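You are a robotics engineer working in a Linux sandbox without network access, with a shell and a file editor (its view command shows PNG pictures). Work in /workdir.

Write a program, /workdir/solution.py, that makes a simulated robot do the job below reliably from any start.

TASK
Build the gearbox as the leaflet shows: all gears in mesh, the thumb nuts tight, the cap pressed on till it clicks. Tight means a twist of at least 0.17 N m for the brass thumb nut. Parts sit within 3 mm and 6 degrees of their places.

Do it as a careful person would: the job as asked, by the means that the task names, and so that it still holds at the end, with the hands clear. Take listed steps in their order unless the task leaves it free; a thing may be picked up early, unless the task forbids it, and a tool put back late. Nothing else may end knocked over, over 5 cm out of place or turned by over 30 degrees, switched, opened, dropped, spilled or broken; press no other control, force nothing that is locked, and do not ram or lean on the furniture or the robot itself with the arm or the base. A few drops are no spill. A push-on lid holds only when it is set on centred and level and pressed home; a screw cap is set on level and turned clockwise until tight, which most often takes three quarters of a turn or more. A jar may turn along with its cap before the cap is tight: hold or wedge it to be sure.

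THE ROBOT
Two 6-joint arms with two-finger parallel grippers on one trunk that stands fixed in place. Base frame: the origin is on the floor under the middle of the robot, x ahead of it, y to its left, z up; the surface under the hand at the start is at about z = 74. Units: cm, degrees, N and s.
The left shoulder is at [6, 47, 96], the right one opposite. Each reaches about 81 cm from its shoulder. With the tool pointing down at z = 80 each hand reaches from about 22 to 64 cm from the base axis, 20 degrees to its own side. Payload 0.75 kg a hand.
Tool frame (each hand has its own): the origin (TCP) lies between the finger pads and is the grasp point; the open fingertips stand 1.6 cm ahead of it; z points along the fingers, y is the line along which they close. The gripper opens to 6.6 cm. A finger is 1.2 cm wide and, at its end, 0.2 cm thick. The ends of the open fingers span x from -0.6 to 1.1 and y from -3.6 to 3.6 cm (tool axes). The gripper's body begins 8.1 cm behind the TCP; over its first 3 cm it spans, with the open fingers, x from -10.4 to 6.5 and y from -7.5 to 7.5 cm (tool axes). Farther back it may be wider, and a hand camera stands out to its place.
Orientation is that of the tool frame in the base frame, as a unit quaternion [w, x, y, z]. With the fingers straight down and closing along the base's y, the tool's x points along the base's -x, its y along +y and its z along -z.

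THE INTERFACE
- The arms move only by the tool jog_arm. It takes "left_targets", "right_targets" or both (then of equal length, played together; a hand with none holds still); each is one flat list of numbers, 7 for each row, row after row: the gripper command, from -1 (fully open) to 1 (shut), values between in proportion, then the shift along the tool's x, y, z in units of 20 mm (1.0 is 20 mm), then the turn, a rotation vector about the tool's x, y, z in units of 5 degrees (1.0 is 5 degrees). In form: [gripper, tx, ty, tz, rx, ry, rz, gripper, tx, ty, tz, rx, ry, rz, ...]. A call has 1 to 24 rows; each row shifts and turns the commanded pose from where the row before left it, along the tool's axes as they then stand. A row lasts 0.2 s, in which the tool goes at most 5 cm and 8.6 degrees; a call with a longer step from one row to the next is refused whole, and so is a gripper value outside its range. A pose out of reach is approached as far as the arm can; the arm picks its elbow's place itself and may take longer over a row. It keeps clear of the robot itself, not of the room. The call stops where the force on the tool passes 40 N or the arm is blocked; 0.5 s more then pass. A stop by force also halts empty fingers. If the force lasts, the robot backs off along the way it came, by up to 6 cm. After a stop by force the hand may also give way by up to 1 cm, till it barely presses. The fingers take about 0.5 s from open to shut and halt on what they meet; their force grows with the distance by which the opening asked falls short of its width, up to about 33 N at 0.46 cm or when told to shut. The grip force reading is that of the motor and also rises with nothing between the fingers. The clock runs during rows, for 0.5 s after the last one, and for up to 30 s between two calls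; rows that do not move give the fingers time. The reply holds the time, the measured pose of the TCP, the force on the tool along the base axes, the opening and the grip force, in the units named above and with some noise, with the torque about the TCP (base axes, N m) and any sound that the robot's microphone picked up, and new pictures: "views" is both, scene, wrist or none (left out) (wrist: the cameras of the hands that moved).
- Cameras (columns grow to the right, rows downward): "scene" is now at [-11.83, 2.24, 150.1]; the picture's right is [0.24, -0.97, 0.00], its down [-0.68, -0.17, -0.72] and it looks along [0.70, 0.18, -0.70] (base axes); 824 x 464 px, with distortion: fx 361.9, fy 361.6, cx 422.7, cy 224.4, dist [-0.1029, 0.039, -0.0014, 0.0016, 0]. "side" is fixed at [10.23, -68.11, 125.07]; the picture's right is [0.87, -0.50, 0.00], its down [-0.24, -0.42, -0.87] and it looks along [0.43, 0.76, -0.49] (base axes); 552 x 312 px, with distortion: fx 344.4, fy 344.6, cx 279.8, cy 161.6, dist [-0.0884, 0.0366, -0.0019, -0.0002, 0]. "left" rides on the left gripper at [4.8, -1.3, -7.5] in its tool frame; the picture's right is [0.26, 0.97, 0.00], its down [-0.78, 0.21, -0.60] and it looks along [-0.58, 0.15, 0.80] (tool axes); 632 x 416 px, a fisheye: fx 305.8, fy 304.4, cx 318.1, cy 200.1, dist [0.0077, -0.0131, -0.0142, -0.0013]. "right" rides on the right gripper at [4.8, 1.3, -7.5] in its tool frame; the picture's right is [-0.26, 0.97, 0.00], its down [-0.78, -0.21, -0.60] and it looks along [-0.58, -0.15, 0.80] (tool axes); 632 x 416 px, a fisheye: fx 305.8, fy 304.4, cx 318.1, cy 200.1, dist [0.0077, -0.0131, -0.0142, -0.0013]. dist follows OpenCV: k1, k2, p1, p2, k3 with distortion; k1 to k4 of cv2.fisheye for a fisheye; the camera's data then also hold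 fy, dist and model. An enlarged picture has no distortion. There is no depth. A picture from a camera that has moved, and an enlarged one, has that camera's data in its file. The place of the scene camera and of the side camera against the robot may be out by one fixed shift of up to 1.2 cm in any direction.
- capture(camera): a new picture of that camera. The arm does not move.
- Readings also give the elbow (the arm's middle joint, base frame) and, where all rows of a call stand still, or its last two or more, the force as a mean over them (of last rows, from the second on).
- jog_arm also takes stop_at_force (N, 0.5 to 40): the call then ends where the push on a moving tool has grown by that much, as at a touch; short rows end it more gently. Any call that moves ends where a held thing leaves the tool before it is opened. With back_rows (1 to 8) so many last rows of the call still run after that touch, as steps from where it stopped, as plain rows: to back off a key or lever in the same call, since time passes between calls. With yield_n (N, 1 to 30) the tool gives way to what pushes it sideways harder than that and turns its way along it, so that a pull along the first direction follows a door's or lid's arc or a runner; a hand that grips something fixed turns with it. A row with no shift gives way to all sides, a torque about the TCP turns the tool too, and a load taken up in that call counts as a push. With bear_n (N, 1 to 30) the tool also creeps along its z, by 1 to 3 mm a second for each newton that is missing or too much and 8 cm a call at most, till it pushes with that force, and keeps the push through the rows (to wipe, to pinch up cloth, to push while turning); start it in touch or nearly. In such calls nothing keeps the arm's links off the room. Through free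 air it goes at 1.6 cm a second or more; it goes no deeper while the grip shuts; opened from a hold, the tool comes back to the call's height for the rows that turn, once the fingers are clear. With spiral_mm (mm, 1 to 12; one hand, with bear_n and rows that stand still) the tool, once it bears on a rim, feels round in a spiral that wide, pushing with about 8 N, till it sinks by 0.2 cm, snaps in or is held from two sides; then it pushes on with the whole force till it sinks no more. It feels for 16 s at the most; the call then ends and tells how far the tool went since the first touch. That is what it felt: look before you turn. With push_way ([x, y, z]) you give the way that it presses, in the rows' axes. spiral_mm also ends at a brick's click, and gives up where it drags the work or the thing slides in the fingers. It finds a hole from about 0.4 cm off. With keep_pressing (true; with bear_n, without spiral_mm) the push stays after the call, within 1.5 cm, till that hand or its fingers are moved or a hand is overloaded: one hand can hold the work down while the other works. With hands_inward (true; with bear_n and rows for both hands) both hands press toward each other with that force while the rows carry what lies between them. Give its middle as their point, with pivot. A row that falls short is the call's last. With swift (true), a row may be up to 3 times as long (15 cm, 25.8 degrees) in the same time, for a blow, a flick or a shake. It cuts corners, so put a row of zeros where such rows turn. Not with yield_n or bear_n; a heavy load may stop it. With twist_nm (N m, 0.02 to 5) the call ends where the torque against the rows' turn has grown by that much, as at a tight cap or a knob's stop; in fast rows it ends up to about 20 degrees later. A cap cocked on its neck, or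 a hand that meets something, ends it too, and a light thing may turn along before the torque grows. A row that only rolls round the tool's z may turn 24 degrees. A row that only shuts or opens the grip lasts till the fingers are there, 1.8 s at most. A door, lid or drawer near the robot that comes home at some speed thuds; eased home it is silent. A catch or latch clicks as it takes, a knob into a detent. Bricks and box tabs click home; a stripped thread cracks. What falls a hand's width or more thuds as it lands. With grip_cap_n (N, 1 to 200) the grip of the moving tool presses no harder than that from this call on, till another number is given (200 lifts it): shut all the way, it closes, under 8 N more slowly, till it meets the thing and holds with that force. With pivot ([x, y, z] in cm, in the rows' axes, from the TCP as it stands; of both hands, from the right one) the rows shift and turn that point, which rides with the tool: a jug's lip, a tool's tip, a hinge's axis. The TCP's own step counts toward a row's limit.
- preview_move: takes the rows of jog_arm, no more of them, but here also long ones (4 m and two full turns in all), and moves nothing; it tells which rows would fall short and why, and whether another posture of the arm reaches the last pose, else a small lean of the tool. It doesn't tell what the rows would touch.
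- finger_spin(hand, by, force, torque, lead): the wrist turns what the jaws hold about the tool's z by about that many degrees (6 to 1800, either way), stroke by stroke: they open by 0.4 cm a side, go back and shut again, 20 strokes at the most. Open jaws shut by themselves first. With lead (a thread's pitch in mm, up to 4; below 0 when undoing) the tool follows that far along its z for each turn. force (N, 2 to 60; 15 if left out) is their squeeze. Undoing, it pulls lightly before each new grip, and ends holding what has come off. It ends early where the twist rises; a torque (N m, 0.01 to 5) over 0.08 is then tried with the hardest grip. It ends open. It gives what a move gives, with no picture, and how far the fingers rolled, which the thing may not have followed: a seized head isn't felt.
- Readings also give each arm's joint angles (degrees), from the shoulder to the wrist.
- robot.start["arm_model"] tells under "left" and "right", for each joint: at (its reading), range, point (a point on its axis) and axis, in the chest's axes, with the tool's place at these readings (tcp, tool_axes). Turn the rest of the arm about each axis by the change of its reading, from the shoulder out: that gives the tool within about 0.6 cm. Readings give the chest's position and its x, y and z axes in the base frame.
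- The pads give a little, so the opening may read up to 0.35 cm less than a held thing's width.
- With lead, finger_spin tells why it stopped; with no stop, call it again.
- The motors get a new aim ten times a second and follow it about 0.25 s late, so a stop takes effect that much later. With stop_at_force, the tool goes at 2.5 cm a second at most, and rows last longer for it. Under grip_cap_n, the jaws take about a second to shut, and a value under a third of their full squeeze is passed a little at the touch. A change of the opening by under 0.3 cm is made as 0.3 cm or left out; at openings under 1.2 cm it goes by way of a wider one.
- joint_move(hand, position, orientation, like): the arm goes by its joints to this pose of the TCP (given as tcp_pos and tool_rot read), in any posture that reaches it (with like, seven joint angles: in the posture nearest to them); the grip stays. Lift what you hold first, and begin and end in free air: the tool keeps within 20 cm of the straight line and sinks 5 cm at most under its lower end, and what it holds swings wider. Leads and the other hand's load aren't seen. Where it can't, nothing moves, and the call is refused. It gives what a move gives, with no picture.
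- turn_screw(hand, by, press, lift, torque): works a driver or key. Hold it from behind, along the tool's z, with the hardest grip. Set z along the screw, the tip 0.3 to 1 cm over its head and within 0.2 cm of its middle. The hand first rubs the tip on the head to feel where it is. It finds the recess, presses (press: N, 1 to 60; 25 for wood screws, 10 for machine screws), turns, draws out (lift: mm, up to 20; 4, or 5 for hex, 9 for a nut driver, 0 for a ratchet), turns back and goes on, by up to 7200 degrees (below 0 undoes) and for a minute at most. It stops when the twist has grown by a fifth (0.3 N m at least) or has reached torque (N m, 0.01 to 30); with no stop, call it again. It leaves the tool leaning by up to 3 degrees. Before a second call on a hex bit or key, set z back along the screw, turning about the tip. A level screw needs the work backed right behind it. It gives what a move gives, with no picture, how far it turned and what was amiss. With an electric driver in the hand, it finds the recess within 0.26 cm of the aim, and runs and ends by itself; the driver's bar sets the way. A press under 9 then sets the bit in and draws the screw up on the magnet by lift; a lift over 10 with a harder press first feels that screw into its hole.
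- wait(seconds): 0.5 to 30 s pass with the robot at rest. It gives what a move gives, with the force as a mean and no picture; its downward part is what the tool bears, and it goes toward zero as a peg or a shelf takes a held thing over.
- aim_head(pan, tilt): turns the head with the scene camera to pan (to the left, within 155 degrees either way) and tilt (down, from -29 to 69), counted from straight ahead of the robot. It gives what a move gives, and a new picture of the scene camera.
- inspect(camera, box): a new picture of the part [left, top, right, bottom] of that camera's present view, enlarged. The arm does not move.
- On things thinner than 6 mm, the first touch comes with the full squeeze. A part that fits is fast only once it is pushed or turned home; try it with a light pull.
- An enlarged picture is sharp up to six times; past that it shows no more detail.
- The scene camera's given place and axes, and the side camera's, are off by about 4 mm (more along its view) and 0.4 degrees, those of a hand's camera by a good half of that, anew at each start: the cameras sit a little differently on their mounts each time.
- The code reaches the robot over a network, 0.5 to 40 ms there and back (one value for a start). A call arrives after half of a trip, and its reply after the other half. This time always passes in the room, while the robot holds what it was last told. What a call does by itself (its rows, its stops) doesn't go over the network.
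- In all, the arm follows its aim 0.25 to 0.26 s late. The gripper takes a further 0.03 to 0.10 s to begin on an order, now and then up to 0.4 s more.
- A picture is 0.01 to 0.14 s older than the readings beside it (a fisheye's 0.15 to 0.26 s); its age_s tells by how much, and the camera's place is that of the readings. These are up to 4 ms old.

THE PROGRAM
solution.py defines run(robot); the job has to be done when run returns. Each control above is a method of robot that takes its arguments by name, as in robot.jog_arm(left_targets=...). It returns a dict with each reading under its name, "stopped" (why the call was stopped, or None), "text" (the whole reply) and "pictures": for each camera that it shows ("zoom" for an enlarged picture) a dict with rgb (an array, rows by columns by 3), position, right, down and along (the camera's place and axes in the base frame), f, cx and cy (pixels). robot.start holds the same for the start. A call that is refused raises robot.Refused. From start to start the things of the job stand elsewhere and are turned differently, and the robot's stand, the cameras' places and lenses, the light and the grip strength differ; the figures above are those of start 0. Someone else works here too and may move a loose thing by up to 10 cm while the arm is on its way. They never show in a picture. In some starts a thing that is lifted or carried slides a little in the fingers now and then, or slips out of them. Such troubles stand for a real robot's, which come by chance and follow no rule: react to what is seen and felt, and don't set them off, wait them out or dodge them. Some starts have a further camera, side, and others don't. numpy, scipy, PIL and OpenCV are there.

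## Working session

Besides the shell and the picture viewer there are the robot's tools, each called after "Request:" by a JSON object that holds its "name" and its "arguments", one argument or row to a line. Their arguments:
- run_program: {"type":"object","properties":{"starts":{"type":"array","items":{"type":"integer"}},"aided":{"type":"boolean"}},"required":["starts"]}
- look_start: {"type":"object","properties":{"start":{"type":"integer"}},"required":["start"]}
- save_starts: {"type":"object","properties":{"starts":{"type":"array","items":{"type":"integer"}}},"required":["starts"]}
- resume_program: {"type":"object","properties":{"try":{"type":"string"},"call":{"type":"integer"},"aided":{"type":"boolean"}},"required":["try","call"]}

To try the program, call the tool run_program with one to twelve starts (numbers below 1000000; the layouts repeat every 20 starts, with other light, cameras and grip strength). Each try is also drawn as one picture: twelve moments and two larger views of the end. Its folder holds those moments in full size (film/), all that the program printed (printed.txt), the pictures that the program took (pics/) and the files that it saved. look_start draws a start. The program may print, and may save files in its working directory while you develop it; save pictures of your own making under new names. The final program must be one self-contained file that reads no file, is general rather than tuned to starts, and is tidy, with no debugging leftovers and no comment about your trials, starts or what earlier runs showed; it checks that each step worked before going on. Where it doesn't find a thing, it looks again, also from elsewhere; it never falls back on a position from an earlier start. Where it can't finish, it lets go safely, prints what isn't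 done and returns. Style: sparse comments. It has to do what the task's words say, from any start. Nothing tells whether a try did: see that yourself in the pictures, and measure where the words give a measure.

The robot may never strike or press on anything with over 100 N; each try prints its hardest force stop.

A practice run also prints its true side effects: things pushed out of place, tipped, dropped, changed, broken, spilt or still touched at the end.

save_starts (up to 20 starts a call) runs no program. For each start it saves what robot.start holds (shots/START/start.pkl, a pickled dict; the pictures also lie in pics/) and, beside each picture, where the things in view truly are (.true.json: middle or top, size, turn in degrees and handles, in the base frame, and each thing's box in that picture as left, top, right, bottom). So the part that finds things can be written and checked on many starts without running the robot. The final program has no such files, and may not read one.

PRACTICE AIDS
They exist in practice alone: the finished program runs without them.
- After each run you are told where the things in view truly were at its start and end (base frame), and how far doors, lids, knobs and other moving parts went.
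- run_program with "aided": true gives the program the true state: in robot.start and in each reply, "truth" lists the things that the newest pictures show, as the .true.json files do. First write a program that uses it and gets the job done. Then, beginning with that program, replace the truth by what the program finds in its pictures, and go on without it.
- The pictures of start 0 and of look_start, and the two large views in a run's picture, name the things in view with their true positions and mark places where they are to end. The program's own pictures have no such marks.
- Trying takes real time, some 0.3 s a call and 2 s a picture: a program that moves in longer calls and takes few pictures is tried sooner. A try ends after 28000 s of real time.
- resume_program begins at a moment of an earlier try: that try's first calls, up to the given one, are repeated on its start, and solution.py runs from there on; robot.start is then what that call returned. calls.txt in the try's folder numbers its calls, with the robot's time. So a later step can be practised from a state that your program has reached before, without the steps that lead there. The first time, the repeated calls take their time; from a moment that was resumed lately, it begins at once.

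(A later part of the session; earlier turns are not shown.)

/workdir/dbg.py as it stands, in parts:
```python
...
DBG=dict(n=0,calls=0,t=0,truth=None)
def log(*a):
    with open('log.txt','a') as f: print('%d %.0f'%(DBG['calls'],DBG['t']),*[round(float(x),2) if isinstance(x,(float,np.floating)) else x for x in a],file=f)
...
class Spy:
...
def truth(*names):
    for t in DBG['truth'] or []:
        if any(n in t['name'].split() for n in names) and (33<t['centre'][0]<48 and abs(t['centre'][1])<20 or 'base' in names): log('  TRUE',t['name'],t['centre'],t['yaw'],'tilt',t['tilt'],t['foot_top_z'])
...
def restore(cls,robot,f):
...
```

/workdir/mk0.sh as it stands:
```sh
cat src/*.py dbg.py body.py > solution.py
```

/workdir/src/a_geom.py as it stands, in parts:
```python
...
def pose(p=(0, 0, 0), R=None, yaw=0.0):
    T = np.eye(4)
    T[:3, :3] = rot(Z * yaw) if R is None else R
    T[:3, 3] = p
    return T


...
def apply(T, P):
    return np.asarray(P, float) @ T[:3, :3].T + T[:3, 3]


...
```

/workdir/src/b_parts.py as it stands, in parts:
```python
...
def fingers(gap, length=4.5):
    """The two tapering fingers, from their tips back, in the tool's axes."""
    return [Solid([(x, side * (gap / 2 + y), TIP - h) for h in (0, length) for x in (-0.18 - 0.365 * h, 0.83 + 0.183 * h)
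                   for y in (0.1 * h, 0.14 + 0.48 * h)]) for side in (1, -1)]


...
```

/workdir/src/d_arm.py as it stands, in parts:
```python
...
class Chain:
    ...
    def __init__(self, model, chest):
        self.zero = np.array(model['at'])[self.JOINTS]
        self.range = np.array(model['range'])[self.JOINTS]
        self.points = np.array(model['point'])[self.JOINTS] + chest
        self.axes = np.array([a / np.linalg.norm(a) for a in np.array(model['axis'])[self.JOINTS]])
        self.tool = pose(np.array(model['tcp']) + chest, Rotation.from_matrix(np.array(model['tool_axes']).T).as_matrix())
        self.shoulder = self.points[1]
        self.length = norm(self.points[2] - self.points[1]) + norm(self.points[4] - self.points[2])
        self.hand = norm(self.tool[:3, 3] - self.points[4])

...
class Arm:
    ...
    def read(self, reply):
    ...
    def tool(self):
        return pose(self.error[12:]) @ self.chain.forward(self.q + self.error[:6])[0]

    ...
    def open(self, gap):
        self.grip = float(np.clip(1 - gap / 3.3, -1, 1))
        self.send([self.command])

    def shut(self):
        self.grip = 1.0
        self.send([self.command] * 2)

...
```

```bash
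cd /workdir
ls runs/028_start105/*.pkl; cat >> src/d_arm.py <<'EOF'

    def roll(self, angle, pace=23.0, **options):
        """Turns the last joint alone, clockwise as seen along the fingers. Tells whether it got to the end."""
        count = int(abs(angle) / pace) + 1
        rows = [self.grip, 0, 0, 0, 0, 0, angle / count / 5] * count
        self.read(self.robot.jog_arm(views='none', **{self.side + '_targets': rows}, **options))
        if self.reply['stopped']:
            self.command, self.sent = self.q.copy(), self.told
        else:
            self.sent = self.sent @ pose(yaw=angle)
            self.command = self.command + np.eye(6)[5] * angle * self.chain.hand_of_roll
        return not self.reply['stopped']
EOF
sed -i 's/^        self.hand = norm(self.tool\[:3, 3\] - self.points\[4\])/&\n        self.hand_of_roll = np.sign(self.axes[5] @ self.tool[:3, 2])/' src/d_arm.py
cat > body.py <<'EOF'
def run(robot):
    robot=Spy(robot); job=restore(Job,robot,'/workdir/runs/028_start105/cp_0556_nut_on.pkl')
    for a in job.arms: a.chain.hand_of_roll=np.sign(a.chain.axes[5]@a.chain.tool[:3,2])
    arm=job.busy; seat,goal=job.extra; foot=np.array([0,0,arm.held[2,3]]); s=arm.chain.hand_of_roll
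    log(arm.chain.range,s,arm.q)
    def show(n): log(n,(apply(arm.tool,foot)-goal[:3,3]-goal[:3,:3]@arm.held[:3,3])*10,arm.gap,'q6',arm.q[5],'lag',arm.command-arm.q,arm.reply[arm.side+'_wrist_torque'],arm.reply[arm.side+'_contact_force'])
    try:
        for k in range(9):
            done=arm.roll(150-s*arm.q[5],twist_nm=0.15); show('turned')
            robot.capture(camera=arm.side); truth('nut'); log([t for t in DBG['truth'] if 'base' in t['name']][0]['yaw'])
            if not done: break
            arm.open(2.95); arm.roll(-300); show('back'); arm.shut(); show('shut')
        for k in range(8):
            arm.roll(1.0); show('creep')
        robot.capture(camera=arm.side); truth('nut','base')
    except Setback as e: log('SETBACK',e)
EOF
sh mk0.sh
```

```text
runs/028_start105/cp_0527_cover.pkl
runs/028_start105/cp_0556_nut_on.pkl
```

Request:
{"name": "resume_program", "arguments": {
  "try": "028_start105",
  "call": 556,
  "aided": true
}}

```text
start 105: the program ran to its end; ended at 656 s after 54 calls; force stops 0; side effects: none; picture: runs/029_start105/film.png
truly, at the start (base frame, cm): gearbox base middle [46.5, 4.8, 76.9], turned -79.0 degrees; skate bearing middle [28.3, 2.7, 75.5], turned -100.0 degrees; skate bearing middle [27.3, -2.6, 75.5], turned -100.0 degrees; skate bearing middle [26.4, -7.9, 75.5], turned -100.0 degrees; skate bearing middle [25.4, -13.2, 75.5], turned -100.0 degrees; ring gear middle [49.1, 29.8, 74.6], turned 5.0 degrees; planet gear middle [27.0, 32.9, 75.1], turned -46.0 degrees; planet gear middle [26.5, 25.7, 75.1], turned -102.0 degrees; planet gear middle [26.7, 18.5, 75.1], turned -90.0 degrees; sun gear middle [35.4, 31.1, 77.6], turned 40.0 degrees; three-armed cover middle [43.0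, -15.1, 75.1], turned 26.0 degrees; hand crank middle [34.3, 17.7, 75.7], turned -92.0 degrees; brass thumb nut middle [52.5, 18.7, 74.8], turned -65.0 degrees; brass thumb nut middle [28.8, 9.0, 74.8], turned 90.0 degrees; brass thumb nut middle [34.0, 10.5, 74.8], turned -117.0 degrees; shaft cap middle [54.3, -9.7, 74.7], turned 152.0 degrees
truly, at the end (base frame, cm): gearbox base middle [41.2, 1.7, 76.9], turned -123.0 degrees; skate bearing middle [43.5, -1.5, 75.7], turned -96.0 degrees; ring gear middle [40.4, 0.5, 75.8], turned -123.0 degrees; planet gear middle [37.2, -1.1, 76.5], turned -47.0 degrees; planet gear middle [43.5, -1.5, 76.5], turned -109.0 degrees; planet gear middle [40.6, 4.1, 76.5], turned 162.0 degrees; sun gear middle [40.4, 0.4, 78.9], turned -35.0 degrees; three-armed cover middle [40.4, -0.8, 77.6], turned -3.0 degrees; hand crank middle [30.2, 24.3, 75.7], turned -106.0 degrees; brass thumb nut middle [52.5, 18.7, 74.8], turned -65.0 degrees; brass thumb nut middle [28.8, 9.0, 74.8], turned 90.0 degrees; brass thumb nut middle [44.2, 2.4, 79.5], turned 166.0 degrees; shaft cap middle [54.3, -9.7, 74.7], turned 152.0 degrees; bearing stand middle [25.7, -4.9, 74.8], turned -96.0 degrees; gearbox leaflet middle [69.7, -1.4, 87.3], turned -89.0 degrees; burnt nozzle middle [30.0, 40.5, 76.4], turned -90.0 degrees
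```

```bash
cd /workdir; grep -v "   line\| travel\|taken" runs/029_start105/log.txt | cut -c1-230
```

```text
556 0 [[-175.  175.]
 [-104.   70.]
 [   2.  178.]
 [-175.  175.]
 [-105.  126.]
 [-175.  175.]] -1.0 [ 52.41  53.55  51.88  -3.61  75.78 -28.66]
557 572 turned [2.37 1.14 5.7 ] 2.27 q6 -149.14 lag [ 0.01 -1.43 -0.17  0.38  0.06 -0.93] [0.36, 0.1, 0.06] [6.1, -7.2, 1.6]
558 572   TRUE brass thumb nut [41.7, 3.9, 80.1] 87.0 tilt 0 [79.3, 80.9]
558 572 -81.0
560 577 back [1.21 0.77 5.58] 2.94 q6 149.57 lag [ 0.01 -1.44 -0.18  0.06 -0.03  0.36] [-0.18, -0.11, -0.01] [-5.8, 6.3, -0.7]
561 578 shut [1.28 0.82 5.6 ] 2.24 q6 149.91 lag [ 0.06 -1.44 -0.18 -0.06 -0.03  0.02] [0.25, 0.13, -0.01] [7.7, -8.1, 2.0]
562 582 turned [1.15 1.18 5.4 ] 2.24 q6 -149.17 lag [ 0.01 -1.46 -0.19  0.13 -0.1  -0.81] [0.24, 0.19, 0.06] [3.1, -3.8, 0.0]
563 582   TRUE brass thumb nut [41.5, 4.0, 80.0] 146.0 tilt 0 [79.2, 80.8]
563 582 -80.0
565 587 back [0.83 1.05 4.97] 2.94 q6 149.58 lag [-0.   -1.41 -0.37  0.05  0.08  0.44] [0.13, 0.12, 0.05] [-0.5, 1.4, -0.5]
566 588 shut [0.96 1.02 5.07] 2.24 q6 150.01 lag [ 0.01 -1.43 -0.31  0.04  0.05  0.02] [0.0, -0.05, -0.1] [-1.1, 2.7, 0.5]
567 591 turned [1.18 1.16 4.64] 2.24 q6 -148.76 lag [-0.03 -1.43 -0.4   0.24  0.17 -1.22] [0.18, 0.15, 0.07] [2.5, -2.0, -0.1]
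568 591   TRUE brass thumb nut [41.5, 4.0, 79.9] -154.0 tilt 0 [79.1, 80.7]
568 591 -80.0
570 595 back [0.04 1.43 2.5 ] 2.94 q6 149.82 lag [-0.04 -1.44 -0.8   0.05  0.49  0.2 ] [0.16, 0.13, 0.04] [7.4, -8.8, -0.9]
571 597 shut [0.04 1.69 2.64] 2.24 q6 150.1 lag [-0.03 -1.4  -0.85  0.06  0.47 -0.08] [-0.16, -0.37, 0.03] [-7.6, 9.3, -0.4]
572 600 turned [1.24 1.37 4.37] 2.24 q6 -149.0 lag [ 0.02 -1.45 -0.4   0.15  0.16 -1.08] [-0.06, -0.07, 0.01] [-3.0, 3.7, -0.6]
573 600   TRUE brass thumb nut [41.5, 4.0, 80.0] -94.0 tilt 1 [79.2, 80.8]
573 600 -80.0
575 604 back [0.77 1.16 4.11] 2.94 q6 149.49 lag [-0.   -1.45 -0.46  0.07  0.21  0.43] [-0.27, -0.12, -0.01] [-3.8, 5.2, -1.7]
576 605 shut [1.02 1.41 4.1 ] 2.24 q6 150.01 lag [ 0.02 -1.45 -0.47  0.1   0.2  -0.09] [-0.04, -0.16, -0.08] [-1.7, 2.2, 0.3]
577 609 turned [1.76 1.57 4.46] 2.24 q6 -149.21 lag [ 0.04 -1.45 -0.39  0.25  0.19 -0.88] [0.0, 0.06, 0.08] [3.6, -2.3, 0.3]
578 609   TRUE brass thumb nut [41.5, 4.1, 79.8] -34.0 tilt 0 [79.0, 80.6]
578 609 -80.0
580 613 back [0.34 1.83 3.28] 2.94 q6 149.58 lag [ 0.01 -1.43 -0.67  0.04  0.27  0.33] [0.13, 0.15, 0.03] [0.2, -0.4, -0.4]
581 614 shut [0.33 1.87 3.51] 2.24 q6 149.87 lag [ 0.04 -1.45 -0.59 -0.02  0.16  0.04] [-0.17, -0.3, -0.11] [-7.7, 9.7, 0.7]
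582 618 turned [0.84 2.05 3.99] 2.24 q6 -149.29 lag [ 0.04 -1.46 -0.48  0.12  0.06 -0.67] [-0.09, -0.2, 0.02] [-8.6, 10.9, -0.1]
583 618   TRUE brass thumb nut [41.5, 4.1, 79.7] 26.0 tilt 0 [78.9, 80.5]
583 618 -80.0
585 622 back [1.62 0.87 4.96] 2.94 q6 149.58 lag [ 0.02 -1.47 -0.25  0.13  0.13  0.46] [-0.16, -0.24, -0.05] [-3.7, 4.5, -0.5]
586 623 shut [1.45 0.68 4.99] 2.24 q6 150.0 lag [ 0.04 -1.46 -0.26  0.02  0.15  0.04] [0.27, 0.24, -0.05] [7.3, -8.8, 2.4]
587 626 turned [2.3  1.85 4.41] 2.24 q6 -148.92 lag [ 0.1  -1.4  -0.5   0.24  0.33 -1.05] [-0.29, -0.09, 0.03] [-6.1, 8.9, 0.5]
588 626   TRUE brass thumb nut [41.4, 4.1, 79.6] 86.0 tilt 0 [78.8, 80.4]
588 626 -80.0
590 631 back [ 1.76 -0.03  6.26] 2.94 q6 149.7 lag [ 0.04 -1.42 -0.08 -0.04  0.07  0.33] [0.19, 0.05, 0.0] [6.4, -9.1, 0.8]
591 632 shut [ 1.49 -0.13  6.17] 2.27 q6 150.03 lag [ 0.02 -1.43 -0.09 -0.05  0.06  0.01] [-0.27, -0.12, 0.03] [-6.1, 8.7, -0.3]
592 635 turned [1.27 0.87 5.95] 2.16 q6 -148.5 lag [-0.01 -1.34 -0.31  0.16  0.06 -1.48] [-0.14, -0.15, 0.16] [-7.6, 9.2, 0.0]
593 635   TRUE brass thumb nut [41.0, 4.1, 79.5] 170.0 tilt 0 [78.7, 80.3]
593 635 -119.0
595 640 back [-5.2  -3.71  6.02] 2.91 q6 149.52 lag [-0.66 -1.33 -0.31 -0.29 -0.06  0.5 ] [-0.15, -0.14, -0.08] [-8.5, 8.1, 0.7]
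596 641 shut [-0.43 -0.46  6.12] 0.0 q6 150.36 lag [-0.25 -1.32 -0.31  0.18  0.04 -0.35] [0.19, 0.21, 0.0] [6.7, -8.8, 1.0]
597 644 turned [ 0.87 -0.02  5.82] 0.0 q6 -149.29 lag [-0.09 -1.31 -0.39  0.13  0.25 -1.06] [-0.18, -0.17, 0.0] [0.8, -1.9, -1.0]
598 644   TRUE brass thumb nut [44.1, 2.5, 79.5] 166.0 tilt 0 [78.7, 80.3]
598 644 -124.0
600 648 back [-3.71 -3.37  6.08] 2.94 q6 149.21 lag [-0.46 -1.28 -0.4  -0.43  0.19  0.44] [0.16, 0.07, -0.02] [4.7, -11.7, 0.9]
601 650 shut [-0.3  -0.61  6.1 ] 0.0 q6 149.99 lag [-0.19 -1.27 -0.41  0.02  0.18 -0.34] [0.11, 0.18, 0.0] [3.4, -6.0, 0.2]
602 650 creep [0.22 0.04 6.38] 0.0 q6 149.1 lag [-0.12 -1.26 -0.38  0.07  0.09 -0.45] [0.27, 0.14, 0.01] [4.7, -6.7, 0.2]
603 651 creep [0.45 0.48 6.27] 0.0 q6 148.19 lag [-0.09 -1.26 -0.4   0.11  0.06 -0.54] [-0.3, -0.11, 0.0] [-5.3, 5.7, -0.7]
604 652 creep [0.67 0.13 6.27] 0.0 q6 147.29 lag [-0.08 -1.26 -0.4   0.07  0.17 -0.64] [0.28, 0.11, 0.01] [4.6, -6.6, 0.1]
605 652 creep [0.64 0.4  6.28] 0.0 q6 146.4 lag [-0.08 -1.27 -0.38  0.12  0.09 -0.75] [-0.27, -0.12, 0.04] [-2.5, 3.6, -1.2]
606 653 creep [0.61 0.62 6.71] 0.0 q6 145.12 lag [-0.07 -1.28 -0.27  0.11 -0.1  -0.47] [0.01, 0.04, 0.03] [-2.9, 3.5, 1.4]
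607 654 creep [1.01 0.07 6.59] 0.0 q6 144.31 lag [-0.1  -1.28 -0.29  0.17  0.11 -0.66] [-0.01, 0.09, 0.09] [4.1, -4.9, 0.7]
608 655 creep [1.25 0.06 6.46] 0.0 q6 143.6 lag [-0.1  -1.29 -0.31  0.24  0.18 -0.95] [-0.3, -0.12, 0.02] [-4.8, 5.3, -0.1]
609 656 creep [1.39 0.38 6.36] 0.0 q6 142.3 lag [-0.07 -1.28 -0.34  0.25  0.17 -0.65] [-0.14, -0.05, 0.05] [-1.8, 2.8, -1.1]
610 656   TRUE gearbox base [41.2, 1.7, 76.9] -123.0 tilt 0 [74.0, 79.8]
610 656   TRUE brass thumb nut [52.5, 18.7, 74.8] -65.0 tilt 0 [74.0, 75.6]
610 656   TRUE brass thumb nut [28.8, 9.0, 74.8] 90.0 tilt 0 [74.0, 75.6]
610 656   TRUE brass thumb nut [44.2, 2.4, 79.5] 166.0 tilt 0 [78.7, 80.3]
```

```bash
cd /workdir && ls && wc -l src/*.py dbg.py body.py
```

```text
arm0.py
body.py
body1.py
data
dbg.py
dev.py
kin.py
mk0.sh
mont.py
pics
runs
shapes_p.py
shots
solution.py
src
start0
t1.py
t10.py
t11.py
t12.py
t13.py
t14.py
t15.py
t16.py
t2.py
t3.py
t4.py
t5.py
t6.py
t7.py
t8.py
t9.py
v
  192 src/a_geom.py
  102 src/b_parts.py
  176 src/c_view.py
  262 src/d_arm.py
   96 src/e_table.py
   64 src/f_rig.py
  310 src/g_bench.py
  224 src/h_job.py
   51 dbg.py
   16 body.py
 1493 total
```

```bash
cd /workdir && cat src/a_geom.py src/b_parts.py
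```

```text
"""Builds the planetary gearbox: bearings, ring, planets, sun, cover, thumb nuts, crank, cap.

Units are cm, degrees and N. A pose is a 4 x 4 matrix; a part's origin is the middle of its foot.
"""
from collections import namedtuple
from contextlib import suppress
from functools import lru_cache

import cv2
import numpy as np
from scipy.spatial import ConvexHull, cKDTree
from scipy.spatial.transform import Rotation

X, Y, Z = np.eye(3)
TIP = 1.6
Fit = namedtuple('Fit', 'T support information')


def rot(v):
    return cv2.Rodrigues(np.radians(np.asarray(v, float)))[0]


def rotvec(R):
    return np.degrees(Rotation.from_matrix(R[:3, :3]).as_rotvec())


def pose(p=(0, 0, 0), R=None, yaw=0.0):
    T = np.eye(4)
    T[:3, :3] = rot(Z * yaw) if R is None else R
    T[:3, 3] = p
    return T


def inv(T):
    return pose(-T[:3, :3].T @ T[:3, 3], T[:3, :3].T)


def apply(T, P):
    return np.asarray(P, float) @ T[:3, :3].T + T[:3, 3]


def nudge(d):
    return pose(d[:3], rot(d[3:]))


def offset(T):
    return np.r_[T[:3, 3], rotvec(T)]


def difference(A, B):
    """The shift and turn from B to A, along the base's axes."""
    return np.r_[A[:3, 3] - B[:3, 3], rotvec(A[:3, :3] @ B[:3, :3].T)]


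def yaw_of(T):
    return np.degrees(np.arctan2(T[1, 0] - T[0, 1], T[0, 0] + T[1, 1]))


def tilt_of(T):
    return np.degrees(np.arccos(np.clip(T[2, 2], -1, 1)))


def wrap(a, period=360.0):
    return (a + period / 2) % period - period / 2


def heading(a):
    return np.array([np.cos(np.radians(a)), np.sin(np.radians(a)), 0.0])


def bearing_of(v):
    return np.degrees(np.arctan2(v[1], v[0]))


def norm(v):
    return float(np.linalg.norm(v))


def polar(r, a):
    a = np.radians(a)
    return np.stack([r * np.cos(a), r * np.sin(a)], -1)


def circle(r, centre=(0, 0), n=36):
    return polar(r, np.arange(n) * 360 / n) + centre[:2]


def box(x0, x1, y0, y1):
    return np.array([[x0, y0], [x1, y0], [x1, y1], [x0, y1]], float)


def repeated(points, n):
    return np.vstack([np.asarray(points, float) @ rot(Z * 360 * k / n)[:2, :2].T for k in range(n)])


def mirrored(half):
    """An outline's half at y <= 0, followed by its mirror image."""
    half = np.asarray(half, float)
    return np.vstack([half, half[::-1] * [1, -1]])


class Layer:
    """Outlines (the first is the outer one) drawn out from z0 to z1.

    `edges` names those that show in pictures: top, bottom, sides."""
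    CELL = 0.025

    def __init__(self, z0, z1, edges, *outlines):
        self.z0, self.z1, self.edges, self.outlines = z0, z1, edges, outlines
        self.corner = outlines[0].min(0) - 4 * self.CELL
        w, h = ((outlines[0].max(0) - self.corner) / self.CELL + 5).astype(int)
        grid = np.zeros((h, w), np.uint8)
        cv2.fillPoly(grid, [np.int32((o - self.corner) / self.CELL * 16) for o in outlines], 1, shift=4)
        self.grid = cv2.erode(grid, np.ones((3, 3), np.uint8)) > 0

    def hides(self, P, eye):
        d = eye - P
        dz = np.where(np.abs(d[:, 2]) < 1e-6, 1e-6, d[:, 2])
        a, b = (self.z0 + 0.015 - P[:, 2]) / dz, (self.z1 - 0.015 - P[:, 2]) / dz
        lo, hi = np.maximum(np.minimum(a, b), 0), np.minimum(np.maximum(a, b), 1)
        hidden = np.zeros(len(P), bool)
        k = np.nonzero(hi > lo)[0]
        t = lo[k, None] + (hi - lo)[k, None] * np.linspace(0, 1, 14)
        cell = np.rint((P[k, None, :2] + t[..., None] * d[k, None, :2] - self.corner) / self.CELL).astype(int)
        h, w = self.grid.shape
        hidden[k] = self.grid[cell[..., 1].clip(0, h - 1), cell[..., 0].clip(0, w - 1)].any(1)
        return hidden


class Shape:
    """A rigid thing made of layers, with points and tangents along its edges."""

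    def __init__(self, step, *layers):
        self.step, self.layers = step, layers
        self.height = max(layer.z1 for layer in layers)
        middle, self.radius = cv2.minEnclosingCircle(np.float32(np.vstack([layer.outlines[0] for layer in layers])))
        self.middle = np.r_[middle, 0]
        points, tangents = [np.zeros((0, 3))], [np.zeros((0, 3))]
        for layer in layers:
            for outline in layer.outlines:
                d = np.roll(outline, -1, 0) - outline
                length = np.hypot(*d.T)
                n = np.maximum(1, np.rint(length / step)).astype(int)
                i = np.repeat(np.arange(len(outline)), n)
                share = (np.arange(len(i)) - np.repeat(np.cumsum(n) - n, n) + 0.5) / n[i]
                for letter, z in (('t', layer.z1), ('b', layer.z0)):
                    if letter in layer.edges:
                        points.append(np.c_[outline[i] + share[:, None] * d[i], np.full(len(i), z)])
                        tangents.append(np.c_[d[i] / length[i, None], np.zeros(len(i))])
        self.points, self.tangents = np.vstack(points), np.vstack(tangents)

    def edges(self, eye):
        points, tangents = [self.points], [self.tangents]
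        for layer in self.layers:
            if 's' in layer.edges:
                outline = layer.outlines[0]
                d, e = np.roll(outline, -1, 0) - outline, eye[:2] - outline
                facing = d[:, 0] * e[:, 1] - d[:, 1] * e[:, 0] < 0
                n = max(2, int((layer.z1 - layer.z0) / self.step))
                z = layer.z0 + (layer.z1 - layer.z0) * (np.arange(n) + 0.5) / n
                for corner in outline[facing != np.roll(facing, 1)]:
                    points.append(np.c_[np.tile(corner, (n, 1)), z])
                    tangents.append(np.tile(Z, (n, 1)))
        return np.vstack(points), np.vstack(tangents)

    def hides(self, P, eye):
        hidden = np.zeros(len(P), bool)
        for layer in self.layers:
            hidden |= layer.hides(P, eye)
        return hidden


class Solid:
    """The convex hull of some corners."""

    def __init__(self, corners):
        self.corners, self.hull = np.asarray(corners, float), ConvexHull(corners)
        self.planes = self.hull.equations

    def distance(self, P):
        return (P @ self.planes[:, :3].T + self.planes[:, 3]).max(1)

    def edges(self, eye):
        facing = self.planes[:, :3] @ eye + self.planes[:, 3] > 0
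        ends = np.array([self.corners[np.delete(self.hull.simplices[i], k)] for i in np.nonzero(facing)[0]
                         for k in range(3) if not facing[self.hull.neighbors[i, k]]])
        d = ends[:, 1] - ends[:, 0]
        share = np.linspace(0.04, 0.96, 24)[:, None, None]
        return (ends[:, 0] + share * d).reshape(-1, 3), np.tile(d / np.linalg.norm(d, axis=1)[:, None], (24, 1))

    def hides(self, P, eye):
        return P[:, 2] < TIP - 3.5


def gear_layers():
    full = repeated(mirrored([(1.41, -0.24), (1.8, -0.235), (2.07, -0.065)]), 12)
    roof = repeated(mirrored([(1.41, -0.147), (1.8, -0.1), (2.07, -0.038)]), 12)
    return Layer(0.1, 1.0, 't', full), Layer(1.0, 1.2, 't', roof)


def base_shape():
    plate = repeated(polar(1.18, np.linspace(0, 90, 6)) + 6.105, 4)
    layers = [Layer(0.2, 1.2, 't', plate), Layer(1.2, 1.4, 'b', circle(7.155, n=120), circle(6.65, n=120)),
              Layer(1.4, 1.61, 't', circle(7.155, n=120), circle(6.78, n=120)),
              Layer(0, 3.41, 'ts', box(-10.03, -9.18, -1.96, 1.96)), Layer(0, 1.2, '', box(-9.18, -7, -1.96, 1.96))]
    for p in PINS:
        layers += [Layer(1.2, 1.33, 't', circle(0.535, p, 14)), Layer(1.33, 2.5, 's', circle(0.38, p, 24)),
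                   Layer(2.5, 2.75, 't', circle(0.265, p, 12))]
    for p in STUDS:
        layers += [Layer(1.2, 3.68, 'tbs', circle(0.645, p, 20)), Layer(3.68, 5.72, 's', circle(0.3, p, 24)),
                   Layer(5.72, 5.82, 't', circle(0.2, p, 12))]
    return Shape(0.25, *layers)


def bearing_shape():
    return Shape(0.12, Layer(0, 0.7, 'ts', circle(1.08), circle(0.445, n=18)),
                 Layer(0.69, 0.7, 't', circle(0.935), circle(0.62, n=24)))


def ring_shape():
    def teeth(root, tip):
        return repeated([(5.745, -root), (5.167, -tip), (5.167, tip), (5.745, root)], 36)
    return Shape(0.3, Layer(0, 0.95, '', circle(6.6, n=120), teeth(0.34, 0.1)),
                 Layer(0.95, 1.19, 't', circle(6.528, n=120), teeth(0.196, 0.063)))


def planet_shape():
    return Shape(0.16, *gear_layers(), Layer(1.2, 2.2, 'tbs', circle(1.104)),
                 Layer(2.2, 2.3, 't', circle(1.005), circle(0.448, n=18)))


def sun_shape():
    return Shape(0.16, *gear_layers(), Layer(1.2, 5.4, 'tbs', circle(0.95)), Layer(5.4, 6.25, 'tbs', circle(0.75, n=6)),
                 Layer(6.25, 6.4, 't', circle(0.618, n=6)), Layer(6.4, 7.1, 'ts', circle(0.403, n=16)),
                 Layer(7.1, 7.2, 't', circle(0.302, n=16)))


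def cover_shape():
    arm = np.vstack([polar(1.81, np.linspace(-55, -25.9, 4)), polar(1.112, np.linspace(-134.7, -45.3, 7)) + (4.2, 0),
                     [(6.6, -0.79)]])
    outline = repeated(mirrored(arm), 3)
    holes = [circle(0.341, p, 12) for p in polar(4.2, np.array([0, 120, 240]))]
    legs = [Layer(0, 1.31, 'bs', leg) for leg in repeated(box(5.82, 6.6, -0.79, 0.79), 3).reshape(3, 4, 2)]
    return Shape(0.25, Layer(1.31, 1.5, 'b', outline), Layer(1.5, 2.2, 't', outline, circle(1.03, n=24), *holes), *legs)


def nut_shape():
    return Shape(0.12, Layer(0.35, 1.45, 'bs', circle(1.15)), Layer(1.45, 1.6, 't', circle(1.045), circle(0.341, n=14)))


def crank_shape():
    arm = mirrored([(1.07, -0.74), (5.45, -0.74), (5.8, -0.364)])
    return Shape(0.2, Layer(0, 0.2, 'b', circle(1.303)), Layer(0.2, 0.95, 'ts', circle(1.303), circle(0.768, n=6)),
                 Layer(0, 0.89, 't', arm), Layer(1.6, 2.9, 's', circle(0.74, (5, 0), 24)),
                 Layer(2.9, 3.29, 't', circle(0.507, (5, 0), 18)))


def cap_shape():
    return Shape(0.12, Layer(0, 1.21, 'tbs', circle(1.003)), Layer(1.21, 1.4, '', circle(0.3, n=8)))


def fingers(gap, length=4.5):
    """The two tapering fingers, from their tips back, in the tool's axes."""
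    return [Solid([(x, side * (gap / 2 + y), TIP - h) for h in (0, length) for x in (-0.18 - 0.365 * h, 0.83 + 0.183 * h)
                   for y in (0.1 * h, 0.14 + 0.48 * h)]) for side in (1, -1)]


def block(xs, ys, zs):
    return Solid([(x, y, z) for x in xs for y in ys for z in zs])


def knuckles(gap):
    """The fingers' thick roots."""
    return [Solid([(x, side * (gap / 2 + y), TIP - h) for h, xs, ys in (
        (4.5, (-1.85, 1.7), (0.45, 2.3)), (5.6, (-2.3, 2.0), (0.55, 2.6)), (6.6, (-2.7, 3.0), (0.65, 2.6)),
        (9.2, (-2.9, 3.0), (0.7, 2.6))) for x in xs for y in ys]) for side in (1, -1)]


PINS = np.vstack([(0, 0), polar(3.6, np.array([90, 210, 330]))])
STUDS = polar(4.2, np.array([30, 150, 270]))
SHAPES = dict(base=base_shape(), bearing=bearing_shape(), ring=ring_shape(), planet=planet_shape(), sun=sun_shape(),
              cover=cover_shape(), nut=nut_shape(), crank=crank_shape(), cap=cap_shape())
PERIODS = dict(base=360, bearing=0, ring=10, planet=30, sun=60, cover=120, nut=0, crank=360, cap=0)
PALM = [block((-2.8, 3.3), (-7.5, 7.5), (-7.6, -11)), block((3.3, 6.5), (-2.3, 2.3), (-7.2, -10)),
        block((-11.5, 0), (-3, 3), (-9.8, -16)), block((-5, 5), (-5, 5), (-11, -24))]


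def alone(kind):
    return [(SHAPES[kind], np.eye(4))]


@lru_cache(None)
def hand_solids(gap):
    return fingers(gap) + knuckles(gap) + PALM
```

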